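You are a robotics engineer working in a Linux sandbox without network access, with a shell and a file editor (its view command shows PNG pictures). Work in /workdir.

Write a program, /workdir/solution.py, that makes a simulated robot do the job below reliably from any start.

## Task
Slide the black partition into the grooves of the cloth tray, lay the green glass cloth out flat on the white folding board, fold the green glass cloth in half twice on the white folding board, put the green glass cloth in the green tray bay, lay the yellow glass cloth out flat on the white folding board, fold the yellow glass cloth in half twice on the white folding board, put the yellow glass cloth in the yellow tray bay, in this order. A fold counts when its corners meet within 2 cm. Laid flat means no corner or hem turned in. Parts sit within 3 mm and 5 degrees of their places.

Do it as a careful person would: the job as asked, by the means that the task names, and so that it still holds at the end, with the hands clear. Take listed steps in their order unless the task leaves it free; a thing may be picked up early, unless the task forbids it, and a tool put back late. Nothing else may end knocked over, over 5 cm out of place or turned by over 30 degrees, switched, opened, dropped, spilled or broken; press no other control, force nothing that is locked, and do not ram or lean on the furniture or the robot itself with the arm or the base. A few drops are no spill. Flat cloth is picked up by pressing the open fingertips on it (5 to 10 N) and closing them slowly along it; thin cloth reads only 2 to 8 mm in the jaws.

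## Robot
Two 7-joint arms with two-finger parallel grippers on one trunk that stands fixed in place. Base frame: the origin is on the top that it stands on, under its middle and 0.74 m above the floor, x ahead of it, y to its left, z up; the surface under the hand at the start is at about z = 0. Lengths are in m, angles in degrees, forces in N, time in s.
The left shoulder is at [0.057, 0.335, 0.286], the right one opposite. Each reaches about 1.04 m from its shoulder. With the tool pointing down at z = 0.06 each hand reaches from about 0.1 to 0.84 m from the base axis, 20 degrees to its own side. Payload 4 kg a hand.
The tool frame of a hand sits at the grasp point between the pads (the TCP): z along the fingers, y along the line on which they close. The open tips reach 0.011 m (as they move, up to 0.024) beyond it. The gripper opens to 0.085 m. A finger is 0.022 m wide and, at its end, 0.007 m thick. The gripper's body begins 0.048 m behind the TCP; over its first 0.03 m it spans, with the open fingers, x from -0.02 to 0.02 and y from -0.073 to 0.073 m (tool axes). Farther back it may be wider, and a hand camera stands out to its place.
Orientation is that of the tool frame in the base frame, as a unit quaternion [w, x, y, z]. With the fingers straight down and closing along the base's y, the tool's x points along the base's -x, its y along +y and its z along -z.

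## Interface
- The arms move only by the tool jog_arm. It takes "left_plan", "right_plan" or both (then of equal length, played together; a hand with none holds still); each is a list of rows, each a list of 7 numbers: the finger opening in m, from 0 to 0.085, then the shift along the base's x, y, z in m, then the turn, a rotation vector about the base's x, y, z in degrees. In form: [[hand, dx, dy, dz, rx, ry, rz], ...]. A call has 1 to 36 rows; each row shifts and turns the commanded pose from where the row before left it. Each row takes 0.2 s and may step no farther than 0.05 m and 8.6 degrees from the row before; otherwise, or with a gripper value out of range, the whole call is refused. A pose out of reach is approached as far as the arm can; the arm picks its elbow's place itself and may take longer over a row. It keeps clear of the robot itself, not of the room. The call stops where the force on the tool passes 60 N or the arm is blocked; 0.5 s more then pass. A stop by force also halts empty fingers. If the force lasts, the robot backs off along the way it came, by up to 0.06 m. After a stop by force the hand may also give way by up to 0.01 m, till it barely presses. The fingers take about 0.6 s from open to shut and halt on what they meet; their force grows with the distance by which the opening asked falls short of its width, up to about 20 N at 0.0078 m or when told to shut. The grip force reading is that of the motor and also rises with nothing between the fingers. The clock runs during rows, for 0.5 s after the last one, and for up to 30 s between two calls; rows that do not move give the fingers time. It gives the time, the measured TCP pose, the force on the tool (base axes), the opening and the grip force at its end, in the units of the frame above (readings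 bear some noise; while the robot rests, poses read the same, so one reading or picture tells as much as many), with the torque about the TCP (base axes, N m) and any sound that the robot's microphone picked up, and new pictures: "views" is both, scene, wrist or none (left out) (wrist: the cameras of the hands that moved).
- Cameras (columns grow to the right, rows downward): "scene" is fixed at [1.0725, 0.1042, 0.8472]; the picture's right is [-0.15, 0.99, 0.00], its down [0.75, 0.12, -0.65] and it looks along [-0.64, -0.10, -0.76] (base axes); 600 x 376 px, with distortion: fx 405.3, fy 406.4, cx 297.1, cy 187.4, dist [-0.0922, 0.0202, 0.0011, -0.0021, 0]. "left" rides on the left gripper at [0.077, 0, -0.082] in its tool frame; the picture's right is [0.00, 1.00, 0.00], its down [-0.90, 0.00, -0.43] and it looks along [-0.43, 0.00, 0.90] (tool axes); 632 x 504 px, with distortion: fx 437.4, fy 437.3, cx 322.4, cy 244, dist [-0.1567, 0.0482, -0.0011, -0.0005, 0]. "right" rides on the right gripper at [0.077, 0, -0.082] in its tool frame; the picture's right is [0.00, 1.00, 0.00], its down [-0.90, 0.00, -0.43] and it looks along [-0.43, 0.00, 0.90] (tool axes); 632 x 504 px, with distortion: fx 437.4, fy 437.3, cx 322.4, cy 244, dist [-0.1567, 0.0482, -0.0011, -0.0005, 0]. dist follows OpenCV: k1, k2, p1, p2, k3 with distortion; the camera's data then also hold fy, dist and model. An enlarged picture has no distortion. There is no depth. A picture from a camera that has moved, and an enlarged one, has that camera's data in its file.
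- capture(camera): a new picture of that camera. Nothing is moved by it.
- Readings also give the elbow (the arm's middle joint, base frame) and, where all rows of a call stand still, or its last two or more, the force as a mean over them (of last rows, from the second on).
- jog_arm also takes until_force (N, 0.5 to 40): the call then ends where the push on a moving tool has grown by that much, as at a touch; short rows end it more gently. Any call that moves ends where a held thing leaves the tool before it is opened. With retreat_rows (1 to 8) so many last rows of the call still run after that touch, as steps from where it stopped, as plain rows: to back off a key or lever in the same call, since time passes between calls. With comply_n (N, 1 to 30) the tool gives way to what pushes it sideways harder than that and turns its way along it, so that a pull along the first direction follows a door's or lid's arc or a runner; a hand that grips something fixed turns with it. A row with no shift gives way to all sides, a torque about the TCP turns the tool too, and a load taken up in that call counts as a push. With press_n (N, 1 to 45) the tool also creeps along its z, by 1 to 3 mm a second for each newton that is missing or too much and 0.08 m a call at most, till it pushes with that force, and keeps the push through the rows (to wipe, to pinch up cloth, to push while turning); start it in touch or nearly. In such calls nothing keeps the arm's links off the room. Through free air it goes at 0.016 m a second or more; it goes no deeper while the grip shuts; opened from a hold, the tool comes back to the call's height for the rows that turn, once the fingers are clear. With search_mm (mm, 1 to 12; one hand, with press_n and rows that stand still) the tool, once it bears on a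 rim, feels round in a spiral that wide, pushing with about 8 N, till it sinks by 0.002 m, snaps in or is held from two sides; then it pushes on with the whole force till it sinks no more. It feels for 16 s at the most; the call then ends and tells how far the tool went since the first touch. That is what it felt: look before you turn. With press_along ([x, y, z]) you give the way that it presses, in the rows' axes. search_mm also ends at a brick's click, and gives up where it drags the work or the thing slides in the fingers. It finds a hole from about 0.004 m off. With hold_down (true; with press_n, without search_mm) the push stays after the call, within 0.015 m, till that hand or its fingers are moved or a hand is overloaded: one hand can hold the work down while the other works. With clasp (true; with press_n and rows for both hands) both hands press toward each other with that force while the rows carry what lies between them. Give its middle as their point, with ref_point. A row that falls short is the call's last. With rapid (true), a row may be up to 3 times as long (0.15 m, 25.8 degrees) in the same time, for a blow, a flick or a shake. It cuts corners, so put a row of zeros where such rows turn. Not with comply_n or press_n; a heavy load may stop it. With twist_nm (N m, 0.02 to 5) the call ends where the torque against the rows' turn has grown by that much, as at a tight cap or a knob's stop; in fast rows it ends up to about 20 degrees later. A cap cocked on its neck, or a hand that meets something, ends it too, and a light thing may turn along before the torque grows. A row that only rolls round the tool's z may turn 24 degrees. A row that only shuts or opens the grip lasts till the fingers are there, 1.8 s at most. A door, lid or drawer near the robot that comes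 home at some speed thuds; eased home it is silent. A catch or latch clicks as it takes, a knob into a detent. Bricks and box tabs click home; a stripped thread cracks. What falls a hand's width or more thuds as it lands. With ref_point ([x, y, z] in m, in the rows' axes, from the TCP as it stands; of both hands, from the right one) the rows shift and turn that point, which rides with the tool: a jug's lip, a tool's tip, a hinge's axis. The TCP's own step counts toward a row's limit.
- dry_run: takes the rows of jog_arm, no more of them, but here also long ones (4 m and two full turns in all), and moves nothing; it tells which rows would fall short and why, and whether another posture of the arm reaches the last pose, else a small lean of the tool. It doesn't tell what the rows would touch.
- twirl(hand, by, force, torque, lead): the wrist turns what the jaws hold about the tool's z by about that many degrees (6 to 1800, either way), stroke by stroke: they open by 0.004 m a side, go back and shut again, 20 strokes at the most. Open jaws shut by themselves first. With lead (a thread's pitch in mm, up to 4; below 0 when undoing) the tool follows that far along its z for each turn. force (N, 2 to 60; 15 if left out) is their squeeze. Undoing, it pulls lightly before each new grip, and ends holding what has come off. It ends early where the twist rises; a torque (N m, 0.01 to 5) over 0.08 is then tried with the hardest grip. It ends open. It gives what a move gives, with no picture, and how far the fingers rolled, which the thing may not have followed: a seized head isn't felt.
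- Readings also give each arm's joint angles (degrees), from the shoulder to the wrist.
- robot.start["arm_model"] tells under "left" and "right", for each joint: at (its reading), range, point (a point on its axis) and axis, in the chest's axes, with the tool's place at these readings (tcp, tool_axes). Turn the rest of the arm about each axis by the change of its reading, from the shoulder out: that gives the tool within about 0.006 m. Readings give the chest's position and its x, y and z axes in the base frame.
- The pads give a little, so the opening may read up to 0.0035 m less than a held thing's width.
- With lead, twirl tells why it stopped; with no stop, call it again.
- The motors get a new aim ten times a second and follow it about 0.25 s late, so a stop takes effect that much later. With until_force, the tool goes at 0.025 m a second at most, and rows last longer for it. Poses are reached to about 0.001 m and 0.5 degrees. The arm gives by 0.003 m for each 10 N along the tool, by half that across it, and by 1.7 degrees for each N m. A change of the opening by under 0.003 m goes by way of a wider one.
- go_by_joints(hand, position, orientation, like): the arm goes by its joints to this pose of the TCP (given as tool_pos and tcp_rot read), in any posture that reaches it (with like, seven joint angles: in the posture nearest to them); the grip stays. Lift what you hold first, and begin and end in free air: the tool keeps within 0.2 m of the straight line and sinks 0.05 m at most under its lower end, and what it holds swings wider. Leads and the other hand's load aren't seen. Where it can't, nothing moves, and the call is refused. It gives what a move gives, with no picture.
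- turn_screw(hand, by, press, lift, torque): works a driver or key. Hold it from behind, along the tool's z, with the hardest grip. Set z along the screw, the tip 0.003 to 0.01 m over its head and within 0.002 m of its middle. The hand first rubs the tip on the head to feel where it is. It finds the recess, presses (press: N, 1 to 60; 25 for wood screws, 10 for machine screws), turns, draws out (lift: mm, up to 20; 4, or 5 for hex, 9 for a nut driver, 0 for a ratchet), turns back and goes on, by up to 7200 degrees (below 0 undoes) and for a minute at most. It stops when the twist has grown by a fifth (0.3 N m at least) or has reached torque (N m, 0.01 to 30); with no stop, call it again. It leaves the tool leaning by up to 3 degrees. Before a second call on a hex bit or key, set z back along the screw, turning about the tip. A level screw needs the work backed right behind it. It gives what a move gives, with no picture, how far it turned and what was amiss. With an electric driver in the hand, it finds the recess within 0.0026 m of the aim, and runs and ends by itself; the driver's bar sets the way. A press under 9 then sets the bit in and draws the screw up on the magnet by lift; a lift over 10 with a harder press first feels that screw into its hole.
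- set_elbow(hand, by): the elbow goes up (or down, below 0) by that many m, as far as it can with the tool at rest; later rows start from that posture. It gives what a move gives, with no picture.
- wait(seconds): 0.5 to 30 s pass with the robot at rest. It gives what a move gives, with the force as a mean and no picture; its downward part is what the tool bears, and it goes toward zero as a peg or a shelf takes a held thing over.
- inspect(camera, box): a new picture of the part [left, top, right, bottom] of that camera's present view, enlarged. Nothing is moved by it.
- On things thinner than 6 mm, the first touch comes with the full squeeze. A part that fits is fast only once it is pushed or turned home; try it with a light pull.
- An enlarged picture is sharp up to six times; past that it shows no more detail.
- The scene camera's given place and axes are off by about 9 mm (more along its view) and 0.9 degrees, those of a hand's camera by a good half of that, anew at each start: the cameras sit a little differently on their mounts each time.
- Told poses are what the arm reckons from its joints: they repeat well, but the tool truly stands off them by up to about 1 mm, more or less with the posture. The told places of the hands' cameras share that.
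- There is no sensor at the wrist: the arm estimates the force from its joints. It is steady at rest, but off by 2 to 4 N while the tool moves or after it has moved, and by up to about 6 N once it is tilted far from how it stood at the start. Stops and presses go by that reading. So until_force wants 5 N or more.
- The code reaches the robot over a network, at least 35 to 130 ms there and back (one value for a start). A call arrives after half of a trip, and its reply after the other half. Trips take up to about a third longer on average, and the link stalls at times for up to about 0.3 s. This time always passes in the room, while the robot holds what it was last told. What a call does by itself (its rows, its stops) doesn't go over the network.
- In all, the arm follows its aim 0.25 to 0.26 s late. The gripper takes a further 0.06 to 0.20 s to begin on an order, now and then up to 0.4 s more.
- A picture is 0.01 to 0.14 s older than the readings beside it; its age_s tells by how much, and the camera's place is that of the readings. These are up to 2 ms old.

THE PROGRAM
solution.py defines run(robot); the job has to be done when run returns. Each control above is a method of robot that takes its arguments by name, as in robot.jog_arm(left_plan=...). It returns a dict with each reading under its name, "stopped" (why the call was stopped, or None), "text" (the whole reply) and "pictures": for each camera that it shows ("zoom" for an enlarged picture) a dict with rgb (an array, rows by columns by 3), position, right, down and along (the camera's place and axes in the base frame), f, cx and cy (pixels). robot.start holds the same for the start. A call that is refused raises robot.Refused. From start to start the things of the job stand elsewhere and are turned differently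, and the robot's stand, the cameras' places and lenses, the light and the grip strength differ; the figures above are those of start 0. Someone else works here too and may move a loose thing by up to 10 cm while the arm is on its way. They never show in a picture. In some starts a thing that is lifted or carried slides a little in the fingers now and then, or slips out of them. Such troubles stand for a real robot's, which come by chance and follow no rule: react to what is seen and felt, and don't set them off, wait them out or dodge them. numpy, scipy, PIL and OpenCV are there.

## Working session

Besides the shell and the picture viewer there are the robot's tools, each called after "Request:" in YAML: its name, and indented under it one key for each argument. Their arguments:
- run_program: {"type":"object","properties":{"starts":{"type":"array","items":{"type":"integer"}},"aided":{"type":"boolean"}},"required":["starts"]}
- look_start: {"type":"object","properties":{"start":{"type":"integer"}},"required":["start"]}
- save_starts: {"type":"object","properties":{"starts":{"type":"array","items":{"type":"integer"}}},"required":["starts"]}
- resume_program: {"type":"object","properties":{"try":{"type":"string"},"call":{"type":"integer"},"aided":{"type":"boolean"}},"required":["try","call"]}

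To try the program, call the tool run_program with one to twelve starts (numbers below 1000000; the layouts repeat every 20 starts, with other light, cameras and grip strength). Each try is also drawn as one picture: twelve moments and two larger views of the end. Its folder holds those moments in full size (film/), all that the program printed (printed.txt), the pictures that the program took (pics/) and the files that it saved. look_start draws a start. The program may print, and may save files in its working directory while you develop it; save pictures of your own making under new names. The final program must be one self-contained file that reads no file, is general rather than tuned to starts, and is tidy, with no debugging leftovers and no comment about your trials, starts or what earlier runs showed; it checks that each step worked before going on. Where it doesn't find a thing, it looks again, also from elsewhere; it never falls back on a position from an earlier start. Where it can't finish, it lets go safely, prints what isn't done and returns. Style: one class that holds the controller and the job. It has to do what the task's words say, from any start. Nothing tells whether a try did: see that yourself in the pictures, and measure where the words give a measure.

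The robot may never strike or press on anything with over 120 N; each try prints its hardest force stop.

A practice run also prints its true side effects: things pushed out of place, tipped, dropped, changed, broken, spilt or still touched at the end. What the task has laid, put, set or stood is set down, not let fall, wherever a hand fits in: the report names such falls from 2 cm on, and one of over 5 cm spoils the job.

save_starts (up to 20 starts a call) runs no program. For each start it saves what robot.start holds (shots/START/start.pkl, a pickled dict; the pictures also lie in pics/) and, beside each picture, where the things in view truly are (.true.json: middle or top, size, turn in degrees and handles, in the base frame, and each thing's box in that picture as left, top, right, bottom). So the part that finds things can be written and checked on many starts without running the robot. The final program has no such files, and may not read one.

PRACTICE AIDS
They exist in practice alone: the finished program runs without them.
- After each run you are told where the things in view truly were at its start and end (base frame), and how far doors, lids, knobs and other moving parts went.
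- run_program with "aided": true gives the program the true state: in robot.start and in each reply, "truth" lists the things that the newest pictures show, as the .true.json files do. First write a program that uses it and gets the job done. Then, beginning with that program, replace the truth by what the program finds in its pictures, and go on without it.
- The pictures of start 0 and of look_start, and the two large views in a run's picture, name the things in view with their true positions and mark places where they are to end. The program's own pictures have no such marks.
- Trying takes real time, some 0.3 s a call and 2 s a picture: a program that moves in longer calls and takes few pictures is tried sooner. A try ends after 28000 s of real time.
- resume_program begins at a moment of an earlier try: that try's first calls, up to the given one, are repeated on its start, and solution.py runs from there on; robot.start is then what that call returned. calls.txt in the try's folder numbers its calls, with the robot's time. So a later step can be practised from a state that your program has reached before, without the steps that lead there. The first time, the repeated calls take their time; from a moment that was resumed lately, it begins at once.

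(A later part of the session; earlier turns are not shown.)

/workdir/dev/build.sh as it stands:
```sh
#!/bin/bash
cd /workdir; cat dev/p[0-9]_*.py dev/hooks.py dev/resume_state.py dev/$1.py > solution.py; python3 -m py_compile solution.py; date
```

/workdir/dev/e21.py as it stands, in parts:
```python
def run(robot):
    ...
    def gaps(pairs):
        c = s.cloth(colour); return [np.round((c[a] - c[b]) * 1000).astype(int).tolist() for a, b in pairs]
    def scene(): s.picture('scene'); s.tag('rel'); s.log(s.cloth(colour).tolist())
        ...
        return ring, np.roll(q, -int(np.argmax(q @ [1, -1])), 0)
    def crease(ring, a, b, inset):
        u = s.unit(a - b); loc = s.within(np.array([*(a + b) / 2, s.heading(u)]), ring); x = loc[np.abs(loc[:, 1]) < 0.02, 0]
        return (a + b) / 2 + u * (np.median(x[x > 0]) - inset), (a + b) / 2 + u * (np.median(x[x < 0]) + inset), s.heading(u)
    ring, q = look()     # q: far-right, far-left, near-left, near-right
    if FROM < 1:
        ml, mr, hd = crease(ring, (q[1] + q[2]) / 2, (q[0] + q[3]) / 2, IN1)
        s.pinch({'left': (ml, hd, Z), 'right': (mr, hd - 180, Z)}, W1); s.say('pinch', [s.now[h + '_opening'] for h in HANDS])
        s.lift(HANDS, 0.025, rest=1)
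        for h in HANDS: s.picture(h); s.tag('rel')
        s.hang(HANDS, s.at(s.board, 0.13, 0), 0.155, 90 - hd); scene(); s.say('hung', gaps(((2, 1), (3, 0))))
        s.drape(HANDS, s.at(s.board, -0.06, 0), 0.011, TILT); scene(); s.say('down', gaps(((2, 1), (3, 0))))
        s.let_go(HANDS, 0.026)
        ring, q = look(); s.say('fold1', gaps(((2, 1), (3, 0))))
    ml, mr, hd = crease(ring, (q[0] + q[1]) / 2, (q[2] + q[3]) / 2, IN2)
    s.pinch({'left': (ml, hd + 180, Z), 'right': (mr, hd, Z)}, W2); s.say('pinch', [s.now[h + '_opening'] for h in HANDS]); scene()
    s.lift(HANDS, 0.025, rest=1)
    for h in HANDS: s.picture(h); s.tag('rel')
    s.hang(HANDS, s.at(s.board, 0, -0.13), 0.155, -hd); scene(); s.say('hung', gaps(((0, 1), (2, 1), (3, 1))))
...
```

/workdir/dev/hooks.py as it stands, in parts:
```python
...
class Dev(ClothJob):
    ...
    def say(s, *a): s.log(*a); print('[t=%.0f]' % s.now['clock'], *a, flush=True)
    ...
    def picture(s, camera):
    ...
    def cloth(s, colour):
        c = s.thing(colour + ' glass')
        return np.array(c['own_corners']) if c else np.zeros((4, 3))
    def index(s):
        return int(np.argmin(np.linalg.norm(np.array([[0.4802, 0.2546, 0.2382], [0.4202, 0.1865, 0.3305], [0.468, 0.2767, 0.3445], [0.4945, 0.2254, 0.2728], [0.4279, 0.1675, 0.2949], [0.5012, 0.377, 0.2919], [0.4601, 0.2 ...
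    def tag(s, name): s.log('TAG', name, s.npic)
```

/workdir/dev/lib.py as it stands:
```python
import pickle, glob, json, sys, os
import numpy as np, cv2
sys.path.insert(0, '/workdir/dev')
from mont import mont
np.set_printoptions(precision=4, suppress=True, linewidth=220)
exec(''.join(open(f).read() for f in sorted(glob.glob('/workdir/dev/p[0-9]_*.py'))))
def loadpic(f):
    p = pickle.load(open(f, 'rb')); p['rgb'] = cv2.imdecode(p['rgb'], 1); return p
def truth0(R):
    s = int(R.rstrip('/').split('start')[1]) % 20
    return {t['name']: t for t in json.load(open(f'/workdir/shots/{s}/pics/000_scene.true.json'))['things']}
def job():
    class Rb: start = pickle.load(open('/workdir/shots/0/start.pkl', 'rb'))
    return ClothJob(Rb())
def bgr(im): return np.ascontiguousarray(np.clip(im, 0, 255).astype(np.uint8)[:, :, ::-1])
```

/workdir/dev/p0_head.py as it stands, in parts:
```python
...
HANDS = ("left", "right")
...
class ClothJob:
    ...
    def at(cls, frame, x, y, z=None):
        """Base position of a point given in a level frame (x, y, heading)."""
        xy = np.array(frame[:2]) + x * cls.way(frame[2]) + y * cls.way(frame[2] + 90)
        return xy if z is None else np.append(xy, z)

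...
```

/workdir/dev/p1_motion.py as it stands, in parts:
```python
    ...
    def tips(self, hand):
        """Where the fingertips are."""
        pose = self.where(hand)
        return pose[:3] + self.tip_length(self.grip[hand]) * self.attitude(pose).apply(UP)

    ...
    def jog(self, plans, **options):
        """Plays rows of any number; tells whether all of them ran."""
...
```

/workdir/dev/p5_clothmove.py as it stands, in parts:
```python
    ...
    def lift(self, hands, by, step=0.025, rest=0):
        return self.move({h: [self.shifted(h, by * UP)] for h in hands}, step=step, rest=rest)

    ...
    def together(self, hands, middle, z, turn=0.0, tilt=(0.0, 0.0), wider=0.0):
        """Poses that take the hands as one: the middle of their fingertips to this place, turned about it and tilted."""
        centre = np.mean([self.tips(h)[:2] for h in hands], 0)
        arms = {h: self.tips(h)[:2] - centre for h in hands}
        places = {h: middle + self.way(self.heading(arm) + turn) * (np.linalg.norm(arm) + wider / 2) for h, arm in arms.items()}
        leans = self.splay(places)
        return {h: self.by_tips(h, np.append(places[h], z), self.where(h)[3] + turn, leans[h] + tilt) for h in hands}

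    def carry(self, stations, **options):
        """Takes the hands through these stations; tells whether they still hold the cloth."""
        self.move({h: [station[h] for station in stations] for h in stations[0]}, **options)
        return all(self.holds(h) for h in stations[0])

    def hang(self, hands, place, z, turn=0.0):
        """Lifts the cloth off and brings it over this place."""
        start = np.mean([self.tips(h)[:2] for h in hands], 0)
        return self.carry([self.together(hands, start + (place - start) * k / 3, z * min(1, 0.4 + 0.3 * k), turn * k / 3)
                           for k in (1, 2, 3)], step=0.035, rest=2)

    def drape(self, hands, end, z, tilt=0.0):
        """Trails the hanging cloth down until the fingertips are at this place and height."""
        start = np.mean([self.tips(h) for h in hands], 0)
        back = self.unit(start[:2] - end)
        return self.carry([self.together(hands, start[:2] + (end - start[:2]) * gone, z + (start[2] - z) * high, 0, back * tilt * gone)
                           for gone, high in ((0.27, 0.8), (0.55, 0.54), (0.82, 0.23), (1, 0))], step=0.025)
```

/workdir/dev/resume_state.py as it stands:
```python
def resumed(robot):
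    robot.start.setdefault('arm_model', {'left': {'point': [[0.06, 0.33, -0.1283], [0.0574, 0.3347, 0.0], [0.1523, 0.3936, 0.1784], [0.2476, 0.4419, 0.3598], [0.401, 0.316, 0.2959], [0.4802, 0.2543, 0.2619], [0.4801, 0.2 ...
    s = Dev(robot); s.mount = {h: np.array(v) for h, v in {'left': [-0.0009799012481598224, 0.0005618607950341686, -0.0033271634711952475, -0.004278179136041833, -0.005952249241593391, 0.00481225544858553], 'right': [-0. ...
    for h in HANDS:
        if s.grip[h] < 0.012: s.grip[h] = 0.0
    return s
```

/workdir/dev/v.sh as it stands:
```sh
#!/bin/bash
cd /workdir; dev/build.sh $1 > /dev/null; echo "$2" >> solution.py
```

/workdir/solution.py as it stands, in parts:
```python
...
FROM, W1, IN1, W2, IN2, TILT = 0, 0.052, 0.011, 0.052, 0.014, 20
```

View /workdir/pics/m.png

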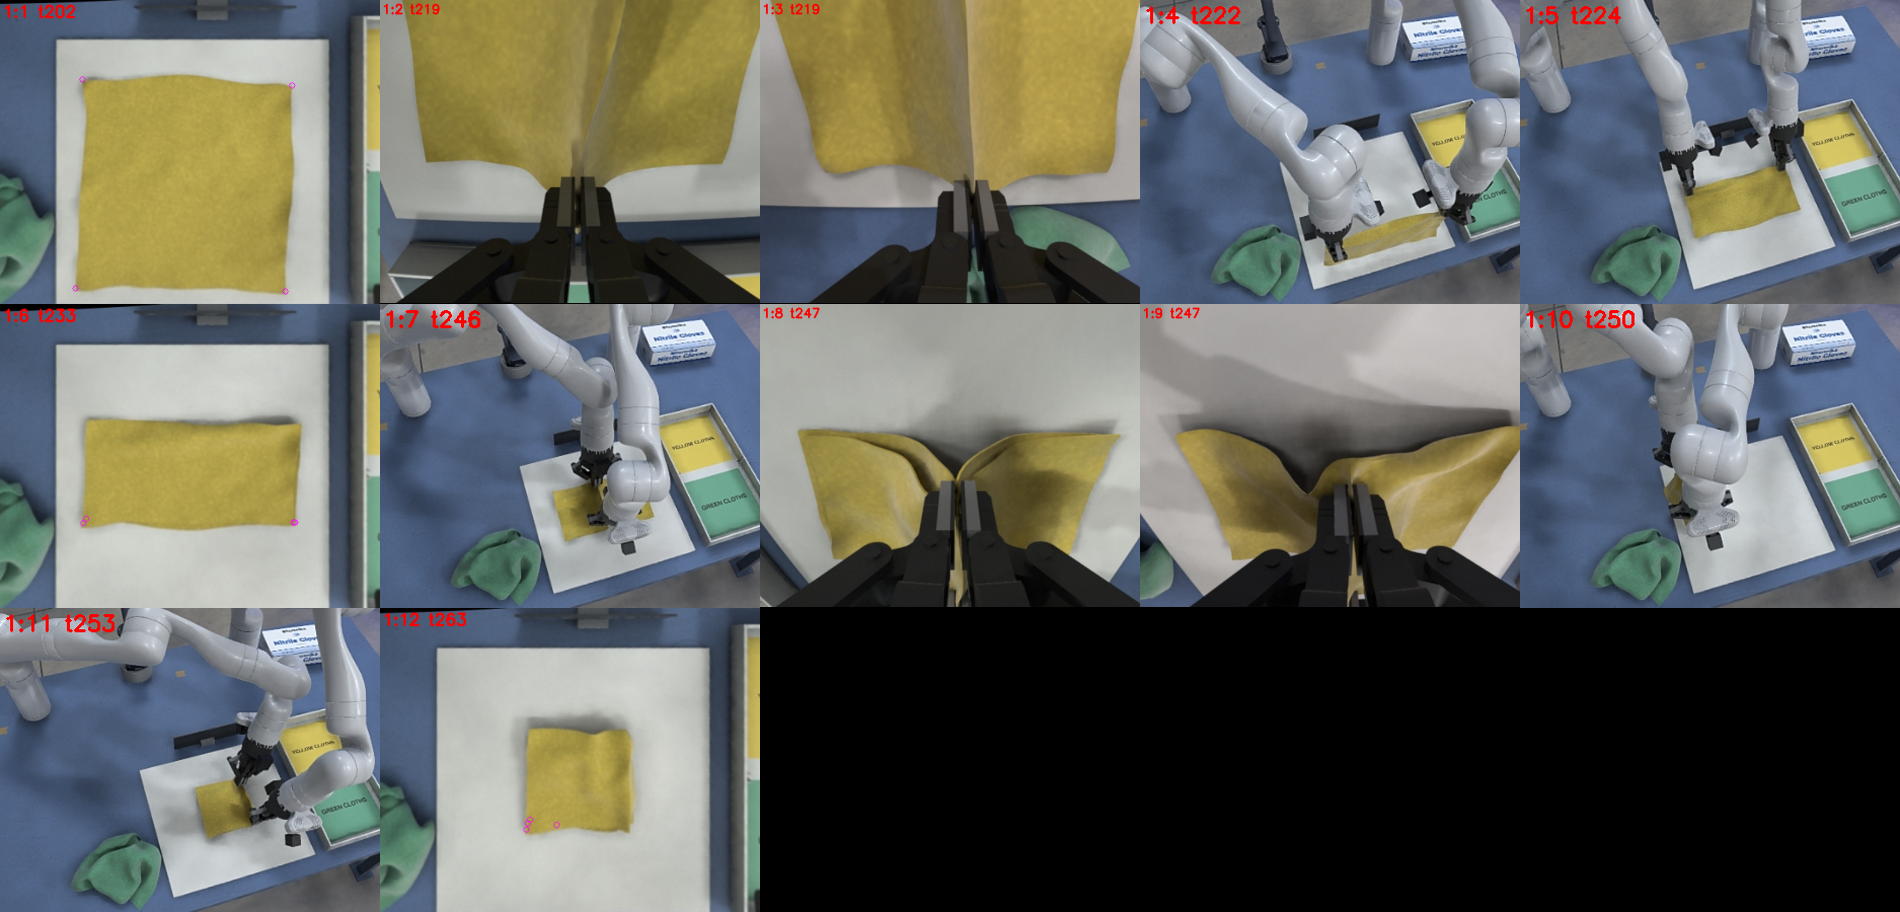

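```bash
cd /workdir/dev; tail -n +132 ../runs/030_start1/calls.txt | tr '\n' ';'; python3 - <<'EOF'
s = open('e21.py').read()
a = s.index("    s.lift(HANDS, 0.025, rest=1)\n    for h in HANDS: s.picture(h); s.tag('rel')\n    s.hang(HANDS, s.at(s.board, 0, -0.13)")
s = s[:a] + '''    def rel(name):
        s.picture('scene'); s.picture('left'); s.tag('rel'); m = np.mean([s.tips(h) for h in HANDS], 0)
        s.say(name, np.round((s.cloth(colour) - m) * 1000).astype(int).tolist())
    s.lift(HANDS, 0.025, rest=1); rel('low')
    s.hang(HANDS, (ml + mr) / 2, 0.17, -hd); rel('hung')
    s.now = s.robot.wait(seconds=3); rel('wait')
    s.jog({h: [[0, 0, 0, dz, 0, 0, 0] for dz in (0.08, 0, -0.08, 0, 0.08, 0, -0.08, 0, 0)] for h in HANDS}, rapid=True); rel('vshake')
    s.jog({h: [[0, 0, dy, 0, 0, 0, 0] for dy in (-0.05, 0, 0.05, 0, -0.05, 0, 0.05, 0, 0, 0, 0)] for h in HANDS}, rapid=True); rel('hshake')
    s.hang(HANDS, s.at(s.board, 0, -0.13), 0.155); rel('start')
    s.drape(HANDS, s.at(s.board, 0, 0.06), 0.013, TILT); scene(); s.say('down', gaps(((0, 1), (2, 1), (3, 1))))
'''
open('e22.py', 'w').write(s)
EOF
./v.sh e22 "FROM, W1, IN1, W2, IN2, TILT = 1, 0.052, 0.011, 0.052, 0.018, 20"
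```

```text
132 200.7 s jog_arm;133 202.0 s jog_arm;134 202.1 s capture;135 205.2 s jog_arm;136 206.5 s jog_arm;137 210.1 s jog_arm;138 211.2 s jog_arm;139 216.8 s jog_arm;140 217.9 s jog_arm;141 218.9 s jog_arm;142 219.1 s capture;143 219.3 s capture;144 221.5 s jog_arm;145 221.7 s capture;146 224.5 s jog_arm;147 224.7 s capture;148 226.3 s jog_arm;149 227.7 s jog_arm;150 230.4 s jog_arm;151 233.2 s jog_arm;152 233.4 s capture;153 238.1 s jog_arm;154 239.3 s jog_arm;155 242.1 s jog_arm;156 243.0 s jog_arm;157 244.4 s jog_arm;158 245.7 s jog_arm;159 245.8 s capture;160 246.9 s jog_arm;161 247.0 s capture;162 247.2 s capture;163 249.6 s jog_arm;164 249.8 s capture;165 252.6 s jog_arm;166 252.8 s capture;167 255.0 s jog_arm;168 256.3 s jog_arm;169 259.3 s jog_arm;170 263.3 s jog_arm;171 263.5 s capture;
```

Request:
resume_program:
  try: "030_start1"
  call: 152
  aided: true

```text
start 1: the program ran to its end; ended at 275 s after 30 calls; force stops 0; side effects: cloth yellow is still touched; picture: runs/031_start1/film.png
truly, at the start (base frame, m): partition middle [0.32, 0.13, 0.03], turned 90.0 degrees; green glass cloth middle [0.609, -0.178, 0.016], its own corners [[0.603, -0.2, 0.001], [0.715, -0.158, 0.001], [0.601, -0.176, 0.003], [0.593, -0.166, 0.003]], 36% lying open; white folding board top [0.535, 0.105, 0.005], turned 90.0 degrees; green tray bay top [0.614, 0.415, 0.004], turned 90.0 degrees; yellow glass cloth middle [0.338, -0.277, 0.014], its own corners [[0.258, -0.239, 0.003], [0.375, -0.214, 0.001], [0.255, -0.307, 0.001], [0.252, -0.222, 0.001]], 30% lying open; yellow tray bay top [0.426, 0.415, 0.004], turned 90.0 degrees; cloth tray middle [0.52, 0.415, 0.018], turned 90.0 degrees
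truly, at the end (base frame, m): partition middle [0.32, 0.13, 0.03], turned 90.0 degrees; green glass cloth middle [0.609, -0.178, 0.016], its own corners [[0.603, -0.2, 0.001], [0.715, -0.158, 0.001], [0.601, -0.176, 0.003], [0.593, -0.166, 0.003]], 36% lying open; white folding board top [0.535, 0.105, 0.005], turned 90.0 degrees; green tray bay top [0.614, 0.415, 0.004], turned 90.0 degrees; yellow glass cloth middle [0.533, 0.113, 0.013], its own corners [[0.6, 0.044, 0.013], [0.596, 0.074, 0.006], [0.588, 0.045, 0.006], [0.602, 0.048, 0.014]], 24% lying open; yellow tray bay top [0.426, 0.415, 0.004], turned 90.0 degrees; cloth tray middle [0.52, 0.415, 0.018], turned 90.0 degrees
[t=236] quad [141. 275. 128. 279.] [5. 2. 1. 2.]
[t=254] pinch [0.0035, 0.0024]
[t=256] low [[64, -107, -37], [64, 100, -40], [63, 107, -45], [62, -104, -39]]
[t=258] hung [[56, -19, -121], [51, 25, -114], [49, 19, -125], [53, -14, -120]]
[t=262] wait [[56, -17, -121], [51, 26, -114], [49, 20, -125], [52, -12, -120]]
[t=266] vshake [[56, -20, -120], [51, 29, -113], [49, 23, -124], [53, -14, -120]]
[t=269] hshake [[55, -18, -121], [55, 24, -114], [50, 19, -125], [60, -12, -120]]
[t=271] start [[56, -3, -121], [56, 32, -112], [53, 23, -123], [59, 2, -120]]
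[t=275] down [[4, -30, 7], [-8, -29, 0], [6, -26, 8]]
```

```bash
cd /workdir/dev; grep NOTE ../runs/031_start1/log.txt | cut -c1-300; python3 tags.py 4 420 rel 031_start1
```

```text
(no output)
```

View /workdir/pics/m.png

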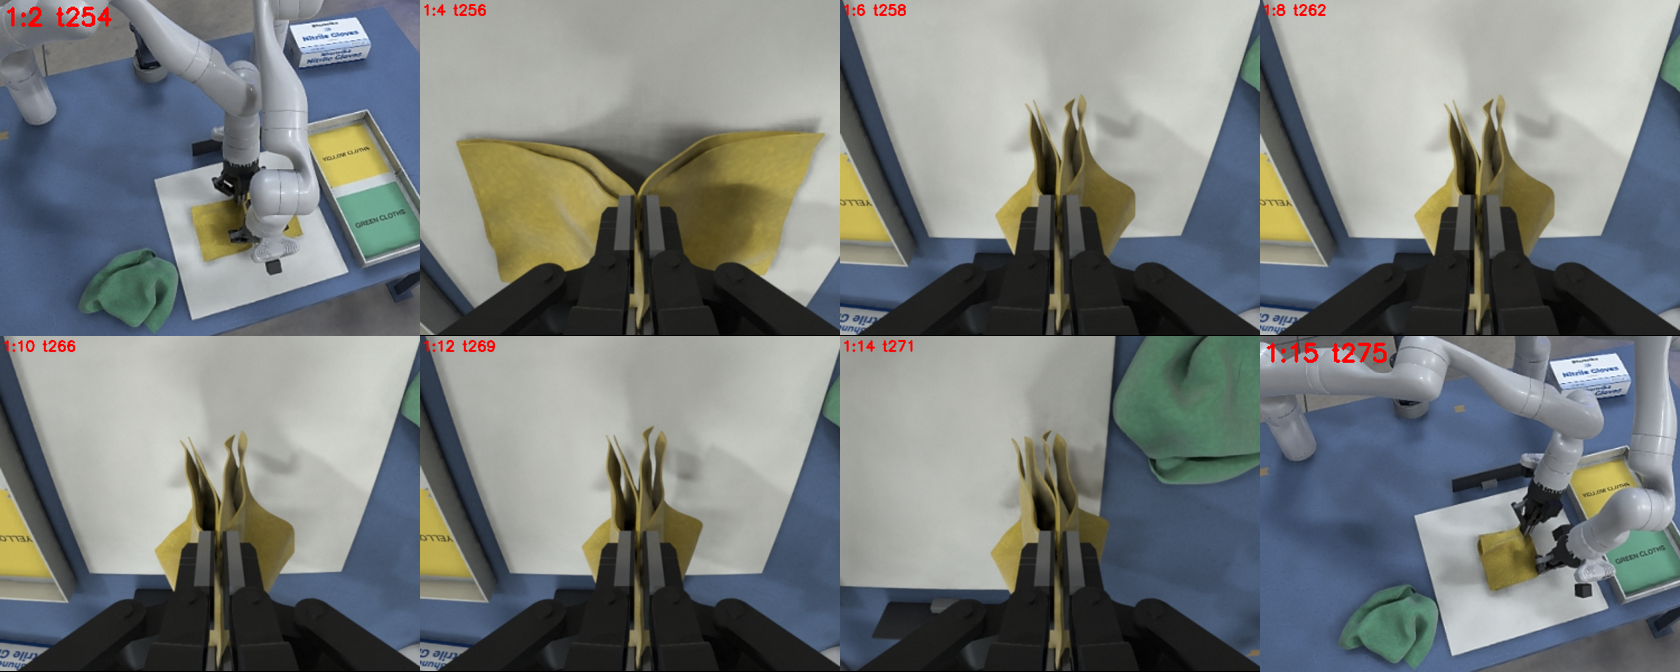

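```bash
cd /workdir/dev; tail -n +153 ../runs/031_start1/calls.txt | tr '\n' ';'; cat > e23.py <<'EOF'
def run(robot):
    s = resumed(robot); colour = 'yellow'; Z = np.zeros(2)
    def gaps(pairs):
        c = s.cloth(colour); return [np.round((c[a] - c[b]) * 1000).astype(int).tolist() for a, b in pairs]
    def rel(name):
        s.picture('scene'); s.tag('rel'); s.picture('left'); s.tag('rel'); m = np.mean([s.tips(h) for h in HANDS], 0)
        s.say(name, np.round((s.cloth(colour) - m) * 1000).astype(int).tolist())
    for sense, tilt in TR:
        B = np.array([0, -sense]); P = lambda y, z, t: s.together(HANDS, s.at(s.board, 0, sense * y), z, 0, B * t)
        s.carry([P(-0.05, 0.15, 0), P(-0.13, 0.15, tilt)], step=0.03, rest=2); rel('start')
        s.carry([P(-0.08, 0.105, tilt), P(-0.03, 0.07, tilt * 0.8), P(0.02, 0.035, tilt * 0.5), P(0.06, 0.013, min(tilt, 15))], step=0.025); rel('down')
EOF
./v.sh e23 "TR = [(1, 45), (-1, 0), (-1, 45), (1, 0)]"
```

```text
153 235.0 s jog_arm;154 236.2 s jog_arm;155 236.4 s capture;156 241.0 s jog_arm;157 243.0 s jog_arm;158 246.0 s jog_arm;159 246.9 s jog_arm;160 252.5 s jog_arm;161 254.1 s jog_arm;162 254.2 s capture;163 255.5 s jog_arm;164 255.7 s capture;165 255.8 s capture;166 258.5 s jog_arm;167 258.7 s capture;168 258.8 s capture;169 262.5 s wait;170 262.6 s capture;171 262.8 s capture;172 265.5 s jog_arm;173 265.6 s capture;174 265.8 s capture;175 268.6 s jog_arm;176 268.8 s capture;177 269.0 s capture;178 271.4 s jog_arm;179 271.6 s capture;180 271.7 s capture;181 274.8 s jog_arm;182 274.9 s capture;
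```

Request:
resume_program:
  try: "031_start1"
  call: 166
  aided: true

```text
start 1: the program ran to its end; ended at 286 s after 24 calls; force stops 0; side effects: cloth yellow is still touched; picture: runs/032_start1/film.png
truly, at the start (base frame, m): partition middle [0.32, 0.13, 0.03], turned 90.0 degrees; green glass cloth middle [0.609, -0.178, 0.016], its own corners [[0.603, -0.2, 0.001], [0.715, -0.158, 0.001], [0.601, -0.176, 0.003], [0.593, -0.166, 0.003]], 36% lying open; white folding board top [0.535, 0.105, 0.005], turned 90.0 degrees; green tray bay top [0.614, 0.415, 0.004], turned 90.0 degrees; yellow glass cloth middle [0.338, -0.277, 0.014], its own corners [[0.258, -0.239, 0.003], [0.375, -0.214, 0.001], [0.255, -0.307, 0.001], [0.252, -0.222, 0.001]], 30% lying open; yellow tray bay top [0.426, 0.415, 0.004], turned 90.0 degrees; cloth tray middle [0.52, 0.415, 0.018], turned 90.0 degrees
truly, at the end (base frame, m): partition middle [0.32, 0.13, 0.03], turned 90.0 degrees; green glass cloth middle [0.609, -0.178, 0.016], its own corners [[0.603, -0.2, 0.001], [0.715, -0.158, 0.001], [0.601, -0.176, 0.003], [0.593, -0.166, 0.003]], 36% lying open; white folding board top [0.535, 0.105, 0.005], turned 90.0 degrees; green tray bay top [0.614, 0.415, 0.004], turned 90.0 degrees; yellow glass cloth middle [0.531, 0.116, 0.016], its own corners [[0.602, 0.044, 0.011], [0.59, 0.1, 0.006], [0.585, 0.046, 0.006], [0.592, 0.044, 0.009]], 23% lying open; cloth tray middle [0.52, 0.415, 0.018], turned 90.0 degrees
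[t=261] start [[55, -34, -110], [49, 22, -116], [52, 16, -126], [45, -25, -116]]
[t=265] down [[64, -122, -2], [52, -105, -11], [46, -123, -11], [54, -123, -5]]
[t=268] start [[54, -18, -122], [54, 25, -113], [50, -8, -129], [52, -14, -123]]
[t=272] down [[55, 104, -9], [55, 119, 0], [54, 123, -8], [42, 109, -9]]
[t=277] start [[61, 3, -123], [58, 33, -102], [48, 14, -127], [51, 4, -124]]
[t=280] down [[61, 113, -11], [63, 108, 0], [52, 126, -6], [50, 118, -11]]
[t=283] start [[56, -2, -123], [59, 26, -111], [46, 14, -130], [49, 6, -126]]
[t=286] down [[66, -121, -4], [54, -65, -9], [49, -119, -9], [56, -121, -6]]
```

```bash
cd /workdir/dev; grep NOTE ../runs/032_start1/log.txt | cut -c1-300; python3 tags.py 4 420 rel 032_start1
```

```text
(no output)
```

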